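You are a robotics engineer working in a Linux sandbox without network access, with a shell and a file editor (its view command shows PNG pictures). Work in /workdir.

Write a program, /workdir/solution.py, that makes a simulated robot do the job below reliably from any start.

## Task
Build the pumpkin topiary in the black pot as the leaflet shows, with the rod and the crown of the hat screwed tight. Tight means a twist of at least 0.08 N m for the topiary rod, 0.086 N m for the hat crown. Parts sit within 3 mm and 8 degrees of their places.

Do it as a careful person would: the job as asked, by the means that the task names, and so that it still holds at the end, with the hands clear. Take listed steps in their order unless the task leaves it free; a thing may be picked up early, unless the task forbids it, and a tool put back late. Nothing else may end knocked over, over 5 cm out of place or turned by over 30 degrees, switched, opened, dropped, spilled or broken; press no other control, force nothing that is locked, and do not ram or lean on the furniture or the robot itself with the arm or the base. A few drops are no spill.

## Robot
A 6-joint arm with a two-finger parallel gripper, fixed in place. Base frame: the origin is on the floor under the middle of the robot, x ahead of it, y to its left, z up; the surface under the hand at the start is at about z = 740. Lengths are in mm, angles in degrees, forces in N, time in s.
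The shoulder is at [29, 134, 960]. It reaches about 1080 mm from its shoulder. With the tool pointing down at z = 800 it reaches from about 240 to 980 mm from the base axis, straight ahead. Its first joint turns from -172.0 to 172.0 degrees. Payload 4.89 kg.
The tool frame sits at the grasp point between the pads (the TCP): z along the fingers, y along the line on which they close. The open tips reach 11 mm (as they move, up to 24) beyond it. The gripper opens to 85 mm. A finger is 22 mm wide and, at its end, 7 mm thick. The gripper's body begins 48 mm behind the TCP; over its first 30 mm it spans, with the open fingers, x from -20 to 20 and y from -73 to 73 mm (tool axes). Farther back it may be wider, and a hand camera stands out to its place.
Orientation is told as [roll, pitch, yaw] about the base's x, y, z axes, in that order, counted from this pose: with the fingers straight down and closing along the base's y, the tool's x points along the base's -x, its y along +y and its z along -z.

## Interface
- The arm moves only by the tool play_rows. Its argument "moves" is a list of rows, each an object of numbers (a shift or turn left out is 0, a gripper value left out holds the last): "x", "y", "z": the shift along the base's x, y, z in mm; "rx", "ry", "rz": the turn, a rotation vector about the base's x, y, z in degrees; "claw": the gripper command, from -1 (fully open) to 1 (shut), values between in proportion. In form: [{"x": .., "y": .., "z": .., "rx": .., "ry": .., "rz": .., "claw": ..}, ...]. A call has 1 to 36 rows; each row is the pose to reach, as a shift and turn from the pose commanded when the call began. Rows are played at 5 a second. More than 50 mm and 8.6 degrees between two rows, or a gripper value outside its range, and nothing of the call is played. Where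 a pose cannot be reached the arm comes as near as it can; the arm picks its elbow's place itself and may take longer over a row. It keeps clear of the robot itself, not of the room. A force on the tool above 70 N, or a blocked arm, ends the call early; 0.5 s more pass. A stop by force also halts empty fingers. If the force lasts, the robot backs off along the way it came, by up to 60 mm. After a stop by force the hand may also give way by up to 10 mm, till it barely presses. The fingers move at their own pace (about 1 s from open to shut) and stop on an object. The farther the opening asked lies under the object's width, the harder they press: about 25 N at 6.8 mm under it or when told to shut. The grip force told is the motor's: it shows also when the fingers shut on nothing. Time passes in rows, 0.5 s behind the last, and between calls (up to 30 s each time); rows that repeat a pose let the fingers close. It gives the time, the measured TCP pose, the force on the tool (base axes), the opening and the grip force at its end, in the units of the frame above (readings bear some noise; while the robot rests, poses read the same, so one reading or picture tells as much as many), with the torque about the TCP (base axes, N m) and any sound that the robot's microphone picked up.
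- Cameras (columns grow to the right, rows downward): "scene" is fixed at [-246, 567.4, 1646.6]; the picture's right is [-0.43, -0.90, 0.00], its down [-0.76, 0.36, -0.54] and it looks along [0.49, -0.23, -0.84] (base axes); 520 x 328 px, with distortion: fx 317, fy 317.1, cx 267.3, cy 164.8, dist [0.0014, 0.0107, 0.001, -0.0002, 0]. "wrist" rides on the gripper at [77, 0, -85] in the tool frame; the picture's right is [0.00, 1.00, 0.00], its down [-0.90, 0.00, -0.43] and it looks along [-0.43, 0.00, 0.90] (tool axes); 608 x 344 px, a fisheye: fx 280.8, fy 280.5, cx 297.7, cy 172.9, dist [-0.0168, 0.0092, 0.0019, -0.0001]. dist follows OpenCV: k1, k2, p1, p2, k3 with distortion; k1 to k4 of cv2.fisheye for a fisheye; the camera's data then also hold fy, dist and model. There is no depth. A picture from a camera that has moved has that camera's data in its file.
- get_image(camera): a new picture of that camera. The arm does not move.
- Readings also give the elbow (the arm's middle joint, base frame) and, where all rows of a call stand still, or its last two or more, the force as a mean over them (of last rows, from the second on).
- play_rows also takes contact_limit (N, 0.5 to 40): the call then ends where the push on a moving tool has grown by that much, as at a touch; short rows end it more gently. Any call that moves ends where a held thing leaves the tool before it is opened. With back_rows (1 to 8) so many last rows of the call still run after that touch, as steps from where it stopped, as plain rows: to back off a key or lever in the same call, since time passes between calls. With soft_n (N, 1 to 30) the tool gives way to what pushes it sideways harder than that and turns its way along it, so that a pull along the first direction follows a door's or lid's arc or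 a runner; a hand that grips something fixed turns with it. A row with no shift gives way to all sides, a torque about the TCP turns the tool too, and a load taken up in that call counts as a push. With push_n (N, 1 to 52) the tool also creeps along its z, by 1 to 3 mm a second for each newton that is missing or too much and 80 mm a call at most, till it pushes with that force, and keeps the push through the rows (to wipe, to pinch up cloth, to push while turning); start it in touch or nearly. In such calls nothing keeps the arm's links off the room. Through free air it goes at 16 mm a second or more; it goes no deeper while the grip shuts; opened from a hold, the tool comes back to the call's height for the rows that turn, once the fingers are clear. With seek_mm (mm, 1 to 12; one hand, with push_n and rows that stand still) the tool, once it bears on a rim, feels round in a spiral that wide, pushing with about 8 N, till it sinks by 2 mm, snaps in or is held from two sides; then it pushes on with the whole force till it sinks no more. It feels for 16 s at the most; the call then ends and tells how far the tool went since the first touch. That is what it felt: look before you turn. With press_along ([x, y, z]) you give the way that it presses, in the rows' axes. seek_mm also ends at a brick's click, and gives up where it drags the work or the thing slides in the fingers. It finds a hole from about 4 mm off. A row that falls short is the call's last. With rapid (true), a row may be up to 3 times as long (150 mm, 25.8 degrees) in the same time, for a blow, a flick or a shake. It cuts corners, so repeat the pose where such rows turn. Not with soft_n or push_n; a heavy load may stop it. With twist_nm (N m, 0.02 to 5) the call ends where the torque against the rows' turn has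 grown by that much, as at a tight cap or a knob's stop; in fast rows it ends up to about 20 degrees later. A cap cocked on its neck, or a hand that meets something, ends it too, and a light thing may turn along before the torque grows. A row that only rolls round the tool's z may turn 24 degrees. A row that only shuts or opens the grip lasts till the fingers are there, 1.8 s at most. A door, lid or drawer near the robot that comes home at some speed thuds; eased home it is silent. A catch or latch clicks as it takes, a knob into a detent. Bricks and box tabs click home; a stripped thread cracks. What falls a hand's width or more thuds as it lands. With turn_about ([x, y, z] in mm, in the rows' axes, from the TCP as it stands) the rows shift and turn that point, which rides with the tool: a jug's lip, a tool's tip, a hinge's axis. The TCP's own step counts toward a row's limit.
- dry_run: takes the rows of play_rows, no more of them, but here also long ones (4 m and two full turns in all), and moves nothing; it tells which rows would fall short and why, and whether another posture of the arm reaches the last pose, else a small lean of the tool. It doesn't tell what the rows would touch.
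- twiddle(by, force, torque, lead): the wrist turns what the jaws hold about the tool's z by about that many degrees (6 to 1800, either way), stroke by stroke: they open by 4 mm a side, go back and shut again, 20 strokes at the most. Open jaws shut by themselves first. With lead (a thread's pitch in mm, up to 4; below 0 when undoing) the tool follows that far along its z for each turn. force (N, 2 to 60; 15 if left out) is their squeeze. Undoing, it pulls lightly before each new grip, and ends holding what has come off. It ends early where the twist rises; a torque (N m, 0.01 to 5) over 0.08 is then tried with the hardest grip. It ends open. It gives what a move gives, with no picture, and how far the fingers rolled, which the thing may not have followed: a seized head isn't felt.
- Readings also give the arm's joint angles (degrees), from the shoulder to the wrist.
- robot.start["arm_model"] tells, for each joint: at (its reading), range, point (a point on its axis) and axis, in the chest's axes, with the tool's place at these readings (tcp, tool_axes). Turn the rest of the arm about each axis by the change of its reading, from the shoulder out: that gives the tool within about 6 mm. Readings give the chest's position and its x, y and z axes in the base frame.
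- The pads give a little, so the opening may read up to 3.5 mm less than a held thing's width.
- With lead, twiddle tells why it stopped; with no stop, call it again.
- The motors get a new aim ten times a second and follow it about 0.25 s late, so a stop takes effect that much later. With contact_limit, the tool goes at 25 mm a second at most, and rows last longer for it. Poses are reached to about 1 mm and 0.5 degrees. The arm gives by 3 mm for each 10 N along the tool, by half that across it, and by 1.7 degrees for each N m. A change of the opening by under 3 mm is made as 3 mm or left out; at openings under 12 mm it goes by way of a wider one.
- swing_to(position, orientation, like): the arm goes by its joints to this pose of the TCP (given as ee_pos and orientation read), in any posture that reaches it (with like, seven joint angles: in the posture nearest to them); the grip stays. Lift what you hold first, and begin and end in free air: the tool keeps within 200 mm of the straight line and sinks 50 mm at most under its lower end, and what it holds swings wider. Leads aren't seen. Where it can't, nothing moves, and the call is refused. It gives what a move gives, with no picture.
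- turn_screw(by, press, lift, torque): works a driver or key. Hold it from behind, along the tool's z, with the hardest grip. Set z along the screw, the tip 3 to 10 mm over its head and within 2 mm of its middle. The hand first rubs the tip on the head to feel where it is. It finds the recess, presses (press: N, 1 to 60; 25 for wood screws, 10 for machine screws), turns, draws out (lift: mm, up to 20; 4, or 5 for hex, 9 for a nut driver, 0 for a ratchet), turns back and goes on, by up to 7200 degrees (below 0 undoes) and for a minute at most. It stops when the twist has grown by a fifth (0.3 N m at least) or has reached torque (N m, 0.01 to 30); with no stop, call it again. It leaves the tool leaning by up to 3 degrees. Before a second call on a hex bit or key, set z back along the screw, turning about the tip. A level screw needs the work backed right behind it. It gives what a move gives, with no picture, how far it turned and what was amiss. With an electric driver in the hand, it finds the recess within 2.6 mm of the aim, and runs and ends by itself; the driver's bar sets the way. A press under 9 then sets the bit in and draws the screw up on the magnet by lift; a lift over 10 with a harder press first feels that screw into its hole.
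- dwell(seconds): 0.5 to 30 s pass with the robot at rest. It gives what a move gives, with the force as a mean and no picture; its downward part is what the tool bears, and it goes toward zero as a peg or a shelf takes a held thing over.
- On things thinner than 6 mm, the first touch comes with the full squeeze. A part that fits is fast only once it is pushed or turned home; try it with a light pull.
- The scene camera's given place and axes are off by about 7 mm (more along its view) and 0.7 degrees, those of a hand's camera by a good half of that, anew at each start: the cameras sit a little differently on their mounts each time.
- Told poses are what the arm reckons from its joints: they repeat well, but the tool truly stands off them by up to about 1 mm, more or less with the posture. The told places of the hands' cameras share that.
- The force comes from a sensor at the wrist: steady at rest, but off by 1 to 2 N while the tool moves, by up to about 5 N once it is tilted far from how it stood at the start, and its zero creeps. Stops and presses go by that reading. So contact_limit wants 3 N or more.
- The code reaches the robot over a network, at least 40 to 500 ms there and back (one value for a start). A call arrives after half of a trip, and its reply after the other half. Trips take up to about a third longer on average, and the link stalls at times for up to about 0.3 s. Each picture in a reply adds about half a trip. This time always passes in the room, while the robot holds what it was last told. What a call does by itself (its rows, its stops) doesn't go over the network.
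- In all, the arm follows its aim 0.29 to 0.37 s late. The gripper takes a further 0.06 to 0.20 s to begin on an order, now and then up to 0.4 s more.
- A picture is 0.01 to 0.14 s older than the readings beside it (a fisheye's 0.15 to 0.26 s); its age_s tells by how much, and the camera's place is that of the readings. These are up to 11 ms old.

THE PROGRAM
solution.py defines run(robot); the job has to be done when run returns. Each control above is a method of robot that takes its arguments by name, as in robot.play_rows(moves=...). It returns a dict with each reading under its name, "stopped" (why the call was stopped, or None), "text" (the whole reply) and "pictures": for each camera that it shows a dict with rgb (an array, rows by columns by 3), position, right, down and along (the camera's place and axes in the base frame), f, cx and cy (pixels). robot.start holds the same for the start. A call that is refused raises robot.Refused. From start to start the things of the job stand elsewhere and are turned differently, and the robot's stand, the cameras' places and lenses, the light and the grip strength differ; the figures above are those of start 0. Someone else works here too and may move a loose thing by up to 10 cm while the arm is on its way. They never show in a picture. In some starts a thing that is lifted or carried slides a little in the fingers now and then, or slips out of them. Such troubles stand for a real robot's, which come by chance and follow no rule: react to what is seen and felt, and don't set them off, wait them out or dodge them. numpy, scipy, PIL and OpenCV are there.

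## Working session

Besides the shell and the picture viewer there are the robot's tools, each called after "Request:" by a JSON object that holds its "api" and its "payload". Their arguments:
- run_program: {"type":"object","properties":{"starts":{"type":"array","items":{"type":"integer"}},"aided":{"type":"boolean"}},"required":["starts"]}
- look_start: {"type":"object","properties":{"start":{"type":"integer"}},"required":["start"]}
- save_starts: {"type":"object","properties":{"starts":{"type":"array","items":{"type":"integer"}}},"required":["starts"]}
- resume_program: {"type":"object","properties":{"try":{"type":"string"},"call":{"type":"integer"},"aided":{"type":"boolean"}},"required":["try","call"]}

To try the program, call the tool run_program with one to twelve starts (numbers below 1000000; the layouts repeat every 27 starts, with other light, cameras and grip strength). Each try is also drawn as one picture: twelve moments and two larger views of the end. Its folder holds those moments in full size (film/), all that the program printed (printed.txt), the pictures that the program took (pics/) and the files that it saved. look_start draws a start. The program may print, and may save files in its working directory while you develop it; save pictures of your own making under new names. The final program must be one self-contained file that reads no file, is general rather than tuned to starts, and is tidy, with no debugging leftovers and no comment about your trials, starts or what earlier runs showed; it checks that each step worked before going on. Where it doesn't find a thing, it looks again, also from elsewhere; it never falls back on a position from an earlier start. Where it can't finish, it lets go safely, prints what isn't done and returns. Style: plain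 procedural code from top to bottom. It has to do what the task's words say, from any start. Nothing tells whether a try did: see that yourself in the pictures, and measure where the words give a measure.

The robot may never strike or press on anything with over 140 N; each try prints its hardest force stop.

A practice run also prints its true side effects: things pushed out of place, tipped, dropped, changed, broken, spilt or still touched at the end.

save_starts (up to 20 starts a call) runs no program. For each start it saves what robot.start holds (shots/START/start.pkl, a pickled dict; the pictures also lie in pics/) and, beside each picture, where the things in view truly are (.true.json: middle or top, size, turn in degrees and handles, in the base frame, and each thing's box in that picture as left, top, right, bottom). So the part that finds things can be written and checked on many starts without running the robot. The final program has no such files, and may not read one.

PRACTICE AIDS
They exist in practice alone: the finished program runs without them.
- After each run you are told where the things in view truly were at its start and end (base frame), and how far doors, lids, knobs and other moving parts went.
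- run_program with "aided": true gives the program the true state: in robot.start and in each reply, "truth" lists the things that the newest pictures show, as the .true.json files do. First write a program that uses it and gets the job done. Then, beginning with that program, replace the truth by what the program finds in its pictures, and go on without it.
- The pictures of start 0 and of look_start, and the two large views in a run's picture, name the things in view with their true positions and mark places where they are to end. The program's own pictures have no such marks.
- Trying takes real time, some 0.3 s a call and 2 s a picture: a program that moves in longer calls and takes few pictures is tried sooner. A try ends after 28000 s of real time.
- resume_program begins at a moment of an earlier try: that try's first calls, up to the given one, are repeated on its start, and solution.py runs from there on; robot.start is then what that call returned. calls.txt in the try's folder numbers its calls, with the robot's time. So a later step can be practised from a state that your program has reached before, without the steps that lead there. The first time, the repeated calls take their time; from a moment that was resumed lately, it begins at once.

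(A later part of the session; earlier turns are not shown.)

```bash
cd /workdir; ls -la . dev; cat dev/p1_motion.py
```

```text
.:
total 48
drwxr-xr-x  7 agent agent  4096 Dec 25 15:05 .
drwxr-xr-x 22 root  root   4096 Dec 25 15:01 ..
drwxr-xr-x  2 agent agent  4096 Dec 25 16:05 dev
drwxr-xr-x  2 agent agent  4096 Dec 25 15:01 pics
drwxr-xr-x 33 agent agent  4096 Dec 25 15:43 runs
drwxr-xr-x 29 agent agent  4096 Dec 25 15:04 shots
-rw-r--r--  1 agent agent 18116 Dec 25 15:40 solution.py
drwxr-xr-x  3 agent agent  4096 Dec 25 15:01 start0

dev:
total 4588
drwxr-xr-x 2 agent agent    4096 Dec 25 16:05 .
drwxr-xr-x 7 agent agent    4096 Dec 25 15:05 ..
-rw-r--r-- 1 agent agent    2397 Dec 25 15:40 collect.py
-rw-r--r-- 1 agent agent     642 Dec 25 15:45 crops.py
-rw-r--r-- 1 agent agent    1514 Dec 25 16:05 devhooks.py
-rw-r--r-- 1 agent agent    2110 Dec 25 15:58 env.py
-rw-r--r-- 1 agent agent     743 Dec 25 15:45 lib.py
-rw-r--r-- 1 agent agent    4448 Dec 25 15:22 lib0.py
-rw-r--r-- 1 agent agent 1955632 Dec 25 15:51 m1.png
-rw-r--r-- 1 agent agent 2600676 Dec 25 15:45 m2.png
-rw-r--r-- 1 agent agent     615 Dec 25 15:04 mont.py
-rw-r--r-- 1 agent agent    2553 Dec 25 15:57 o1.txt
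-rw-r--r-- 1 agent agent    2611 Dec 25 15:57 o2.txt
-rw-r--r-- 1 agent agent   16941 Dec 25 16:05 p1_motion.py
-rw-r--r-- 1 agent agent    9741 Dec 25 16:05 p2_fit.py
-rw-r--r-- 1 agent agent   13183 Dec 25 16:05 p3_find.py
-rw-r--r-- 1 agent agent     401 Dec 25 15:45 show.py
-rw-r--r-- 1 agent agent    1981 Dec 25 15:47 stats.py
-rw-r--r-- 1 agent agent     390 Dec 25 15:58 t1.py
-rw-r--r-- 1 agent agent    2189 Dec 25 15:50 t2.py
-rw-r--r-- 1 agent agent    2859 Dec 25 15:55 t3.py
-rw-r--r-- 1 agent agent     856 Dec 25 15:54 t4.py
-rw-r--r-- 1 agent agent    1308 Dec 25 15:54 t5.py
-rw-r--r-- 1 agent agent     968 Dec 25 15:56 t6.py
-rw-r--r-- 1 agent agent     571 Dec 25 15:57 t7.py
-rw-r--r-- 1 agent agent     500 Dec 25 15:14 v.py
"""Build the pumpkin topiary in the black pot, in the order of the leaflet.

Lengths are in mm, angles in degrees and forces in N, all in the base frame.
"""
import itertools
import math

import cv2
import numpy as np
from scipy.spatial.transform import Rotation

UP = np.array([0.0, 0.0, 1.0])
HAND_DOWN = np.diag([-1.0, 1.0, -1.0])

# The arm: shoulder height on the first axis, link lengths, sideways offset of the wrist.
ARM_BASE = np.array([60.0, 0.0, 960.0])
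UPPER_ARM, FOREARM, WRIST_SIDE, WRIST_LINK, HAND_LENGTH = 425.0, 392.2, 133.8, 99.9, 242.0
CAMERA_AT = np.array([77.0, 0.0, -85.0])
CAMERA_AXES = np.array([[0.0, -0.903, -0.430], [1.0, 0.0, 0.0], [0.0, -0.430, 0.903]])
FULL_OPEN = 85.0
GAMMA = 2.2

# The parts: radius and length along their own axis.
SIZE = {'pot': (61.0, 80.0), 'rod': (7.0, 194.0), 'pick': (11.5, 60.0), 'crown': (16.0, 58.0),
        'collar': (28.0, 10.0), 'large': (30.0, 46.0), 'medium': (26.0, 40.0),
        'small': (22.0, 34.0), 'bead': (13.5, 18.0), 'brim': (28.5, 9.0)}
BOARD_HALF, BOARD_HEIGHTS = np.array([99.5, 129.5]), (12.0, 26.0)
LEAFLET_HALF, LEAFLET_HEIGHT, LEAFLET_SLOPE = np.array([210.0, 97.0]), 265.0, 62.0
LEAFLET_FACE = np.array([[-210, -97, 0], [210, -97, 0], [210, 44, 265], [-210, 44, 265]], float)

# The leaflet's steps: the part's name, its kind, and where its middle ends in the frame of the pot.
POT_TOP, PICK_HOLE, ROD_SEAT = 40.0, 47.0, 128.0
STEPS = [('first pick', 'pick', (PICK_HOLE, 0, 50)), ('second pick', 'pick', (-PICK_HOLE, 0, 50)),
         ('rod', 'rod', (0, 0, ROD_SEAT)), ('leaf collar', 'collar', (0, 0, 45)),
         ('large pumpkin', 'large', (0, 0, 73)), ('first bead', 'bead', (0, 0, 105)),
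         ('medium pumpkin', 'medium', (0, 0, 134)), ('second bead', 'bead', (0, 0, 163)),
         ('small pumpkin', 'small', (0, 0, 189)), ('hat brim', 'brim', (0, 0, 210.5)),
         ('hat crown', 'crown', (0, 0, 244))]
RINGS = ('collar', 'large', 'bead', 'medium', 'small', 'brim')
FIXED = 0.001   # the slack of a quantity that a fit may not change

state = {}      # the robot, its last readings, the camera's calibration, the fixed furniture
things = {}     # name -> {'kind', 'pos' (middle), 'axis'} of every part as last seen


class Trouble(Exception):
    """A step did not work as planned."""


# ---------------------------------------------------------------- geometry

def unit(v):
    return np.asarray(v, float) / np.linalg.norm(v)


def turn(vector):
    return Rotation.from_rotvec(vector, degrees=True).as_matrix()


def turn_between(a, b):
    return Rotation.from_matrix(b @ a.T).as_rotvec(degrees=True)


def heading(angle):
    return np.array([math.cos(math.radians(angle)), math.sin(math.radians(angle)), 0.0])


def bearing(v):
    return math.degrees(math.atan2(v[1], v[0]))


def tilt_of(axis):
    return math.degrees(math.acos(np.clip(axis[2], -1, 1)))


def direction(around, tilt):
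    return heading(around) * math.sin(math.radians(tilt)) + UP * math.cos(math.radians(tilt))


def frame_along(axis):
    x = unit(np.cross([0.01, 1.0, 0.02], axis))
    return np.column_stack([x, np.cross(axis, x), axis])


def hand(yaw, lean=0.0):
    """Tool axes with the jaws level; a lean below zero puts the camera on the low side."""
    ahead, side = heading(yaw), heading(yaw + 90)
    c, s = math.cos(math.radians(lean)), math.sin(math.radians(lean))
    return np.column_stack([-ahead * c + UP * s, side, -ahead * s - UP * c])


# ---------------------------------------------------------------- arm model

def joints_for(p, R):
    """The six joint angles of the elbow-up posture, or None if out of reach."""
    z = R[:, 2]
    wrist = p - HAND_LENGTH * z - ARM_BASE
    radius = math.hypot(wrist[0], wrist[1])
    if radius < WRIST_SIDE + 20:
        return None
    q1 = bearing(wrist) - math.degrees(math.asin(WRIST_SIDE / radius))
    ahead, side = heading(q1), heading(q1 + 90)
    link = np.cross(z, side)
    sine = np.linalg.norm(link)
    if sine < 0.05:
        return None
    link /= sine
    u, v = (wrist - WRIST_LINK * link) @ ahead, wrist[2] - WRIST_LINK * link[2]
    bend = (u * u + v * v - UPPER_ARM ** 2 - FOREARM ** 2) / (2 * UPPER_ARM * FOREARM)
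    if abs(bend) > 1:
        return None
    q3 = math.acos(bend)
    q2 = math.atan2(u, v) - math.atan2(FOREARM * math.sin(q3), UPPER_ARM + FOREARM * bend)
    q4 = (math.degrees(q2 + q3 - math.atan2(link @ ahead, link[2])) + 170) % 360 - 80
    q5, q6 = math.atan2(sine, z @ side), math.atan2(R[:, 1] @ link, -R[:, 0] @ link)
    return np.array([q1, math.degrees(q2), math.degrees(q3), q4, math.degrees(q5), math.degrees(q6)])


def arm_at(q):
    """The tool's pose at these joint angles, and balls (x, y, z, radius) round wrist and forearm."""
    q2, q3, q4, q5, q6 = np.radians(q[1:])
    ahead, side = heading(q[0]), heading(q[0] + 90)
    upper, fore, link = (ahead * math.sin(a) + UP * math.cos(a)
                         for a in (q2, q2 + q3, q2 + q3 - q4 + math.pi / 2))
    end = ARM_BASE + UPPER_ARM * upper + FOREARM * fore
    corner = end + WRIST_SIDE * side
    wrist = corner + WRIST_LINK * link
    z = side * math.cos(q5) + np.cross(side, link) * math.sin(q5)
    x = -link * math.cos(q6) - np.cross(z, link) * math.sin(q6)
    centres = [wrist, wrist - 30 * z, corner, corner - 30 * link, end + 67 * side, end, end - 20 * side,
               end - 70 * fore, end - 140 * fore, end - 210 * fore]
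    return wrist + HAND_LENGTH * z, np.column_stack([x, np.cross(z, x), z]), np.c_[centres, np.full(10, 62.0)]


def posture_ok(q):
    """Within the joints' ranges, away from singular postures, the elbow clear of the stand."""
    return (q is not None and abs(q[0]) < 160 and max(-16, -15 + (q[0] - 65) / 3) < q[1] < 105
            and 14 < q[2] < 154 and -60 < q[3] < 262 and 18 < q[4] < 162 and abs(q[5]) < 168)


def tip_reach(width):
    """How far the finger tips stand beyond the TCP at this opening."""
    return 11 + 0.93 * (math.sqrt(57.15 ** 2 - (37.6 - (FULL_OPEN - width) / 2) ** 2) - 43.0)


def hand_balls(width):
    """Balls (x, y, z, radius) that cover the hand, in tool axes; those far back hold a margin."""
    tip, balls = tip_reach(width), []
    for s in (-1, 1):
        for x in (-11, 0, 11):
            balls += [(x, s * (width / 2 + y), tip - z, 0) for y in (0, 7) for z in (0, 8)]
            balls += [(x * 0.65, s * (width / 2 + 4), tip - z, 5) for z in (18, 28)]
        balls += [(0, s * (width / 2 + 11), tip - 44, 16), (0, s * (width / 4 + 40), -48, 20),
                  (0, s * 56, -74, 22), (0, s * 20, -72, 24), (-52, s * 14, -90, 8)]
    balls += [(0, 0, z, 46) for z in (-122, -160, -198)]
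    return np.array(balls + [(-38, 0, -107, 25), (83, 0, -103, 24), (55, 0, -118, 16)], float)


# ---------------------------------------------------------------- free space

def in_frame(points, place):
    """Level coordinates of points in the frame (x, y, yaw) of a board or of the leaflet."""
    return (points[..., :2] - place[:2]) @ np.column_stack([heading(place[2])[:2], heading(place[2] + 90)[:2]])


def outside(a, b):
    """Signed distance from a corner, given the signed distances from its two faces."""
    return np.hypot(np.maximum(a, 0), np.maximum(b, 0)) + np.minimum(np.maximum(a, b), 0)


def distance(points, skip=()):
    """Distance of points from the nearest known thing but the skipped ones."""
    height = points[..., 2] - state['table']
    gap = height.copy()
    for board in state['boards']:
        gap = np.minimum(gap, outside((np.abs(in_frame(points, board)) - BOARD_HALF).max(-1) - 1, height - board[3]))
    if state['leaflet'] is not None:
        local, slope = in_frame(points, state['leaflet']), math.radians(LEAFLET_SLOPE)
        face = height * math.cos(slope) - (local[..., 1] + LEAFLET_HALF[1]) * math.sin(slope)
        sides = np.maximum(np.abs(local[..., 0]) - LEAFLET_HALF[0], np.abs(local[..., 1]) - LEAFLET_HALF[1])
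        gap = np.minimum(gap, np.maximum(outside(sides, height - LEAFLET_HEIGHT), face) - 10)
    for name, thing in things.items():
        if name not in skip:
            radius, length = SIZE[thing['kind']]
            offset = points - thing['pos']
            along = offset @ thing['axis']
            across = np.sqrt(np.maximum((offset * offset).sum(-1) - along * along, 0))
            gap = np.minimum(gap, outside(across - radius, np.abs(along) - length / 2) - 1.5)
    return gap


def load_balls(load):
    """Balls that cover a held part, in tool axes."""
    radius, length = SIZE[load['kind']]
    if length < 2 * radius:
        spokes = np.linalg.svd(load['axis'][None])[2][1:]
        centres = [load['pos'] + (radius - length / 2) * heading(a)[:2] @ spokes for a in range(0, 360, 45)]
        return np.c_[centres, np.full(8, length / 2)]
    steps = np.linspace(radius - length / 2, length / 2 - radius, math.ceil(length / 20))
    return np.c_[load['pos'] + steps[:, None] * load['axis'], np.full(len(steps), radius)]


def clearances(poses, width, load=None, skip=()):
    """For each pose the least gap between the arm, with its load, and the room; -inf if unreachable."""
    balls = hand_balls(width) if load is None else np.vstack([hand_balls(width), load_balls(load)])
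    gaps = np.full(len(poses), -np.inf)
    reached, bodies = [], []
    for i, (p, R) in enumerate(poses):
        q = joints_for(p, R)
        if posture_ok(q):
            reached.append(i)
            bodies.append(np.vstack([np.c_[p + balls[:, :3] @ R.T, balls[:, 3]], arm_at(q)[2]]))
    if reached:
        bodies = np.array(bodies)
        gaps[reached] = (distance(bodies[..., :3], skip) - bodies[..., 3]).min(1)
    return gaps


def support_under(points):
    """Height of the table or board under points."""
    return state['table'] + sum(board[3] * (np.abs(in_frame(points, board)) < BOARD_HALF).all(-1)
                                for board in state['boards'])


# ---------------------------------------------------------------- moving

def take_readings(reply):
    state['reply'] = reply
    state['p'] = np.array(reply['ee_pos'], float)
    state['R'] = Rotation.from_euler('xyz', reply['orientation'], degrees=True).as_matrix() @ HAND_DOWN
    state['width'] = reply['grip_width']
    state['aim'] = (state['p'], state['R'])
    return reply


def rows_for(poses):
    p0, R0 = state['aim']
    return [dict(zip(('x', 'y', 'z', 'rx', 'ry', 'rz'), np.r_[p - p0, turn_between(R0, R)].tolist()),
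                 claw=state['claw']) for p, R in poses]


def play(poses, **limits):
    """Play the poses as rows. Returns True if a touch or twist limit ended them early."""
    for first in range(0, len(poses), 22):
        part = poses[first:first + 22]
        start = state['aim'][0]
        reply = take_readings(state['robot'].play_rows(moves=rows_for(part), **limits))
        p, R = part[-1]
        if reply['stopped']:
            if limits and 'as was asked' in reply['stopped']:
                if 'contact_limit' in limits and np.linalg.norm(p - start) > 0.1:
                    line = unit(p - start)
                    state['aim'] = (start + line * ((state['p'] - start) @ line), R)
                return True
            raise Trouble(reply['stopped'])
        if 'out of reach' in reply['text']:
            note(reply['text'], reply['joint angles'], joints_for(p, R))  #DEV
            raise Trouble('the arm fell short of a pose')
        if 'push_n' not in limits:
            blend = 0.4 if np.linalg.norm(state['p'] - p) < 4 else 1.0
            state['aim'] = (p + blend * (state['p'] - p), turn(blend * turn_between(R, state['R'])) @ R)
    return False


def line(start, end, step=35.0):
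    shift, swing = end[0] - start[0], turn_between(start[1], end[1])
    count = max(1, math.ceil(np.linalg.norm(shift) / step), math.ceil(np.linalg.norm(swing) / 7))
    return [(start[0] + shift * f, turn(swing * f) @ start[1]) for f in np.arange(1, count + 1) / count]


def go(p, R=None, step=20.0, settle=1, **limits):
    """Move along a straight line."""
    end = (np.asarray(p, float), state['aim'][1] if R is None else R)
    return play(line(state['aim'], end, step) + [end] * settle, **limits)


def shift(offset, **options):
    return go(state['aim'][0] + offset, **options)


def set_jaws(width):
    state['claw'] = float(np.clip(1 - 2 * width / FULL_OPEN, -1, 1))
    play([state['aim']] * 3)


def arc(start, end):
    """Poses from start to end that turn the joints evenly, at an evenly changing height."""
    qa, qb = joints_for(*start), joints_for(*end)
    if qa is None or qb is None:
        return None
    count = max(1, math.ceil(np.abs(qb - qa).max() / 6.5), math.ceil(np.linalg.norm(end[0] - start[0]) / 30))
    while True:
        poses = [start]
        for f in np.arange(1, count + 1) / count:
            p, R, _ = arm_at(qa + f * (qb - qa))
            poses.append((np.r_[p[:2], start[0][2] + f * (end[0][2] - start[0][2])], R))
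        if all(np.linalg.norm(b[0] - a[0]) < 42 and np.linalg.norm(turn_between(a[1], b[1])) < 7.8
               for a, b in zip(poses, poses[1:])):
            return poses[1:]
        count += 1 + count // 5


def raised(pose, height, drawn_in):
    """The pose lifted to a height and, if asked, drawn to a radius that is easy for the arm."""
    p = np.r_[pose[0][:2], height]
    if drawn_in:
        spoke = (p - ARM_BASE) * [1, 1, 0]
        p += unit(spoke) * np.clip(np.linalg.norm(spoke), 560, 700) - spoke
    return p, pose[1]


def route(start, end, width, load):
    """The lowest clear way between two poses, or None."""
    slack = np.clip(clearances([start, end], width, load), -6.0, 3.0) - 0.5
    top = max(start[0][2], end[0][2])
    for drawn_in in (False, True):
        for height in [top] + [z for z in state['table'] + np.array([110, 170, 230, 290, 340, 390]) if z > top]:
            a, b = (raised(pose, height, drawn_in) for pose in (start, end))
            across = arc(a, b)
            if across is None:
                continue
            up, down = line(start, a, 25), line(b, end, 25)
            gaps = np.split(clearances(up + across + down, width, load), [len(up), len(up) + len(across)])
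            reach = np.array([min(np.linalg.norm(p - start[0]), np.linalg.norm(p - end[0])) for p, _ in across])
            if ((gaps[0] >= slack[0]).all() and (gaps[2] >= slack[1]).all()
                    and (gaps[1] >= np.minimum(slack.min() + reach / 4, 22)).all()):
                return up + across + down
    return None


def travel(p, R):
    """Take the hand, with whatever it holds, to a pose in free air."""
    poses = route(state['aim'], (p, R), state['width'], state['load'])
    if poses is None:
        raise Trouble('no clear way for the arm')
    play(poses + [(p, R)] * 2)


def effort(p, R):
    """A measure of how far the joints have to turn to reach a pose."""
    return np.abs(joints_for(p, R) - joints_for(*state['aim'])) @ [1.0, 1.0, 1.0, 0.6, 0.6, 0.3]


# ---------------------------------------------------------------- viewpoints

def open_sight(u, v):
    """Whether pixels of the wrist camera show the room rather than the open fingers or the lens's rim."""
    side = np.abs(u - 300)
    return ((v > 2) & (np.hypot(u - 298, v - 173) < 292)
            & ((v < 198) | ((side < 70) & (v < 315)) | ((side > 130) & (v < 198 + (side - 130) * 0.75))))


def viewpoints(target, count, skip=(), avoid=()):
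    """Clear poses from which the wrist camera sees a point from well spread directions."""
    options = []
    for slant, reach, cost in ((34, 235, 0), (24, 290, 25), (18, 380, 50)):
        for around in range(0, 360, 20):
            eye = target + reach * direction(around, slant)
            sight = target + np.linspace(0.12, 1, 12)[:, None] * (eye - target)
            if distance(sight, skip).min() < 12:
                continue
            for swing, lean, extra in ((0, 0, 0), (50, 0, 12), (-50, 0, 12), (0, -15, 20), (55, -15, 30), (-55, -15, 30)):
                R = hand(around + 180 + swing, lean)
                x, y, z = (target - eye) @ R @ CAMERA_AXES
                if -0.38 < y / z < (0.3 if swing == 0 and state['load'] is None else -0.02) and abs(x / z) < 0.8:
                    options.append((eye - R @ CAMERA_AT, R, around, cost + extra))
    gaps = clearances([o[:2] for o in options], state['width'], state['load'])
    options = [o for o, gap in zip(options, gaps) if gap > 14]
    costs = np.array([o[3] + 0.1 * effort(*o[:2]) for o in options])
    chosen, taken = [], list(avoid)
    while options and len(chosen) < count:
        spread = [min([abs((o[2] - a + 180) % 360 - 180) for a in taken] + [120]) for o in options]
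        best = options[int(np.argmax(spread - costs))]
        if best[2] in taken:
            break
        chosen.append(best)
        taken.append(best[2])
    sense = 1 if joints_for(*state['aim'])[5] < 0 else -1
    return sorted((o[:3] for o in chosen), key=lambda o: sense * joints_for(*o[:2])[5])
```

```bash
cd /workdir; cat dev/p2_fit.py; cat dev/devhooks.py
```

```text
# ---------------------------------------------------------------- camera

def view_of(picture):
    light = cv2.GaussianBlur((picture['rgb'].astype(np.float32) + 4) ** GAMMA, (0, 0), 0.7)
    return dict(picture, rgb=light, tones=tones(np.log(light)), jaws_open=state['load'] is None,
                axes=np.column_stack([picture['right'], picture['down'], picture['along']]))


def snapshot():
    reply = state['robot'].get_image(camera='wrist')
    dev_shot(reply)  #DEV
    return view_of(reply['pictures']['wrist'])


def camera_of(view):
    """The wrist camera's true place and axes, corrected for how it sits on its mount."""
    return view['position'] + view['axes'] @ state['mount'][0], view['axes'] @ state['mount'][1]


def project(view, points):
    eye, axes = camera_of(view)
    x, y, z = np.moveaxis((points - eye) @ axes, -1, 0)
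    radius = np.hypot(x, y) + 1e-9
    angle = np.arctan2(radius, z)
    scale = state['mount'][2] * angle * np.polyval(np.r_[view['dist'][::-1], 1.0], angle ** 2) / radius
    return np.stack([view['cx'] + view['f'] * scale * x, view['cy'] + view['fy'] * scale * y], -1)


def in_sight(view, pixels):
    u, v = pixels[..., 0], pixels[..., 1]
    return open_sight(u, v) if view['jaws_open'] else (v > 2) & (v < 340) & (np.hypot(u - 298, v - 173) < 292)


def sample(image, pixels):
    u, v = np.moveaxis(pixels.astype(np.float32), -1, 0)
    return cv2.remap(image, u, v, cv2.INTER_LINEAR, borderMode=cv2.BORDER_REPLICATE)


def tones(logs):
    """Redness, yellowness and brightness from the logarithms of red, green and blue light."""
    red, green, blue = np.moveaxis(logs, -1, 0) / GAMMA
    return red - green, (red + green) / 2 - blue, (red + green + blue) / 3


# ---------------------------------------------------------------- fitting outlines to edges
# A shape is a list of pieces: points, with the surface's normals if they form a fixed line.

def circle(radius, height, x=0.0, count=40):
    angles = np.arange(count) * 2 * math.pi / count
    return np.column_stack([x + radius * np.cos(angles), radius * np.sin(angles), np.full(count, height)])


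def solid(*profile):
    """A convex body turned from (radius, height) pairs; its silhouette is what shows."""
    return np.vstack([circle(r, h) for r, h in profile]), None


def rim(radius, height, facing, x=0.0, count=24):
    """A circle on an end face that looks up (1) or down (-1)."""
    return circle(radius, height, x, count), np.tile(facing * UP, (count, 1))


def band(radius, height, slope):
    """The line between two colours on a cone's side."""
    return circle(radius, height), circle(math.cos(math.radians(slope)), math.sin(math.radians(slope)))


def barrel(radius, half, taper):
    """A bored part that is the same at both ends."""
    side = [(radius * (1 - taper * abs(f) ** 3), half * f) for f in (-1, -0.8, -0.5, 0, 0.5, 0.8, 1)]
    return [solid(*side), rim(8, half, 1), rim(8, -half, -1)]


def rectangle(corners):
    points = np.vstack([np.linspace(a, b, 22)[1:-1] for a, b in zip(corners, np.roll(corners, -1, 0))])
    return points, np.tile(UP, (len(points), 1))


def rod_from(height):
    """The rod from a height above its middle up to the end of its stud."""
    stud = [solid((4, max(84, height)), (4, 95.5))]
    return [solid((7, height), (7, 81.5), (4.5, 84))] + stud if height < 80 else stud


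SHAPES = {
    'rod': rod_from(-85),
    'pick': [solid((10.5, -10), (11.2, -6), (10.8, 3), (6.8, 18), (3.6, 27), (0.3, 30)), solid((3.5, -30), (3.5, -10)),
             band(10.8, 3, 10), band(6.8, 18, 15)],
    'crown': [solid((16, -29), (16, -15), (1.2, 29.5)), band(16, -15, 10)],
    'collar': barrel(28.2, 4.9, 0), 'brim': barrel(28.4, 4.2, 0), 'bead': barrel(13.1, 8.8, 0.13),
    'large': barrel(28.6, 22.8, 0.36), 'medium': barrel(25.5, 19.8, 0.33), 'small': barrel(21.2, 17, 0.25),
    'board': [rectangle(np.c_[BOARD_HALF * [[1, 1], [-1, 1], [-1, -1], [1, -1]], np.zeros(4)])],
    'leaflet': [rectangle(LEAFLET_FACE)],
}


def topiary_shape():
    """The pot's top with its free holes, the picks that stand in it and the rod's bare length."""
    placed = [thing for thing in things.values() if 'seat' in thing]
    shape = [rim(60.4, POT_TOP, 1, count=60)]
    shape += [rim(4, POT_TOP, 1, x) for x in (0, PICK_HOLE, -PICK_HOLE) if all(t['seat'][0] != x for t in placed)]
    shape += [(SHAPES[t['kind']][0][0] + t['seat'], None) for t in placed if t['kind'] in ('pick', 'crown')]
    kinds = [thing['kind'] for thing in placed]
    if 'rod' in kinds and 'crown' not in kinds:
        covered = POT_TOP + sum(SIZE[kind][1] for kind in kinds if kind in RINGS)
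        shape += [(points + ROD_SEAT * UP, None) for points, _ in rod_from(covered - ROD_SEAT)]
    return shape


def outline(shape, pos, frame, view):
    """The points of a thing at which a view should show an edge, their pixels and the edges' normals."""
    eye, pieces = camera_of(view)[0], []
    for points, normals in shape:
        points = pos + points @ frame.T
        pixels = project(view, points)
        if normals is None:
            order = cv2.convexHull(pixels.astype(np.float32), returnPoints=False)[:, 0]
            order = np.r_[order, order[0]]
            way = np.r_[0, np.cumsum(np.linalg.norm(np.diff(pixels[order], axis=0), axis=1))]
            steps = np.linspace(0, way[-1], int(np.clip(way[-1] / 2.5, 12, 100)), endpoint=False)
            points = np.column_stack([np.interp(steps, way, points[order, i]) for i in range(3)])
            pixels = project(view, points)
        tangent = np.roll(pixels, -1, 0) - np.roll(pixels, 1, 0)
        across = tangent[:, ::-1] * [1, -1] / (np.linalg.norm(tangent, axis=1)[:, None] + 1e-9)
        shown = in_sight(view, pixels)
        if normals is not None:
            shown &= ((eye - points) * (normals @ frame.T)).sum(1) > 0.25 * np.linalg.norm(eye - pos)
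        pieces.append((np.c_[points, pixels, across], shown, normals is None))
    bodies = [piece for piece in pieces if piece[2]]
    for (front, _, _), (behind, shown, _) in itertools.permutations(bodies, 2):
        shown &= (behind[:, 3:5] @ front[:, 5:].T - (front[:, 3:5] * front[:, 5:]).sum(1)).max(1) > 1
    return np.hsplit(np.vstack([rows[shown] for rows, shown, _ in pieces]), [3, 5])


def nearest_edges(view, pixels, across, reach):
    """How far along each normal the likeliest edge lies, in pixels, and how clear it is (0 to 1)."""
    steps = np.arange(-reach - 1, reach + 1.1, 0.5)
    lines = pixels[:, None] + steps[:, None] * across[:, None]
    along = (across[:, ::-1] * [1, -1])[:, None]
    colours = sum(sample(view['rgb'], lines + side * along) for side in (-1, 0, 1)) / 3
    red, yellow, light = tones((colours[:, 2:] - colours[:, :-2]) / (colours.mean(1, keepdims=True) + 600))
    steep = np.sqrt(light ** 2 + 3 * red ** 2 + yellow ** 2)
    before, middle, after = steep[:, :-2], steep[:, 1:-1], steep[:, 2:]
    steps, rows = steps[2:-2], np.arange(len(pixels))
    clear = (middle >= before) * (middle > after) * middle ** 2 / (middle ** 2 + 0.06 ** 2)
    best = np.argmax(clear * np.sqrt(middle) * np.exp(-(steps / reach) ** 2), 1)
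    fine = 0.25 * (before - after) / np.minimum(before + after - 2 * middle, -1e-6)
    return steps[best] + np.clip(fine[rows, best], -0.25, 0.25), clear[rows, best]


def fit(shape, pos, frame, views, slack, reaches, basis=np.eye(3), calibrate=False):
    """Shift and turn a thing till its outline lies on the edges that the views show.

    The slack gives the likely error of the start along and about the basis's axes; the reaches
    tell how many pixels away edges are sought in each round. With calibrate, the camera's mount
    is corrected too. Returns the pose and the share of the outline that was found.
    """
    spread = np.r_[slack, 2.5, 2.5, 7.0, 0.4, 0.4, 0.4, 0.01] if calibrate else np.array(slack, float)
    moved, share = np.zeros(len(spread)), 0.0
    for reach in reaches:
        slopes, errors, weights = [], [], []
        for view in views:
            points, pixels, across = outline(shape, pos, frame, view)
            if len(points):
                error, weight = nearest_edges(view, pixels, across, reach)
                eye, axes = camera_of(view)
                pull = ((project(view, points + 0.1 * np.eye(3)[:, None]) - pixels) * across).sum(-1).T / 0.1
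                slope = [pull @ basis, np.radians(np.cross(points - pos, pull)) @ basis]
                if calibrate:
                    slope += [-pull @ axes, -np.radians(np.cross(points - eye, pull)) @ axes,
                              ((pixels - [view['cx'], view['cy']]) * across).sum(1, keepdims=True)]
                slopes.append(np.hstack(slope))
                errors.append(error)
                weights.append(weight)
        if not errors:
            return pos, frame, 0.0
        slopes, errors, weights = np.vstack(slopes), np.concatenate(errors), np.concatenate(weights)
        step = np.zeros(len(spread))
        for scale in (1.0, 0.5, 0.3, 0.3):
            trust = weights / (1 + ((errors - slopes @ step) / (scale * reach)) ** 2) ** 2
            step = np.linalg.solve(slopes.T @ (trust[:, None] * slopes) + np.diag(spread ** -2.0),
                                   slopes.T @ (trust * errors) - moved / spread ** 2)
        moved += step
        pos, frame = pos + basis @ step[:3], turn(basis @ step[3:6]) @ frame
        if calibrate:
            offset, tilt, zoom = state['mount']
            state['mount'] = (offset + step[6:9], tilt @ turn(step[9:12]), zoom + step[12])
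        share = float(np.mean(weights * np.exp(-((errors - slopes @ step) / 1.2) ** 2)))
    return pos, frame, share


def best_fit(fits):
    return max(fits, key=lambda result: result[2])


import time as _time
_NAMES={'pot':'topiary pot','collar':'leaf collar','large':'large bored','bead':'spacer bead','medium':'medium bored','small':'small bored','brim':'hat brim','pick':'candy corn','rod':'topiary rod','crown':'hat crown','board':'board','leaflet':'leaflet'}
_dev={'n':0,'truth':{}, 't0':_time.time()}
def _fmt(x):
    if isinstance(x,np.ndarray): return '['+' '.join('%.1f'%v for v in x.ravel())+']'
    if isinstance(x,(list,tuple)): return '('+' '.join(_fmt(v) for v in x)+')'
    if isinstance(x,(float,np.floating)): return '%.2f'%x
    return str(x)
def note(*a):
    print('%4.0f #%d'%(state.get('reply',{}).get('time_s',0),_dev['n']),*[_fmt(x) for x in a],flush=True)
def dev_shot(reply):
    _dev['n']+=1
    T=reply.get('truth') or []
    for n in {t['name'] for t in T}:
        new=[t for t in T if t['name']==n]; old=_dev['truth'].get(n,[])
        if len(new)==1 and ('pick' in n or 'bead' in n) and old:
            new=new+sorted(old,key=lambda t:-np.linalg.norm(np.subtract(t['centre'],new[0]['centre'])))[:1]
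        _dev['truth'][n]=new
def dev_true(kind,pos):
    c=[t for n,l in _dev['truth'].items() if _NAMES[kind] in n for t in l]
    return min(c,key=lambda t:np.linalg.norm(np.array(t['centre'][:2])-pos[:2])) if c else None
def dev_err(kind,pos):
    t=dev_true(kind,pos)
    if t is None: return ''
    if kind in('board','leaflet'): return 'err'+_fmt(np.r_[pos[:2]-t['centre'][:2],(pos[2]-t['yaw']+90)%180-90])
    return 'err'+_fmt(pos-t['centre'])+'t%d'%t['tilt']
```

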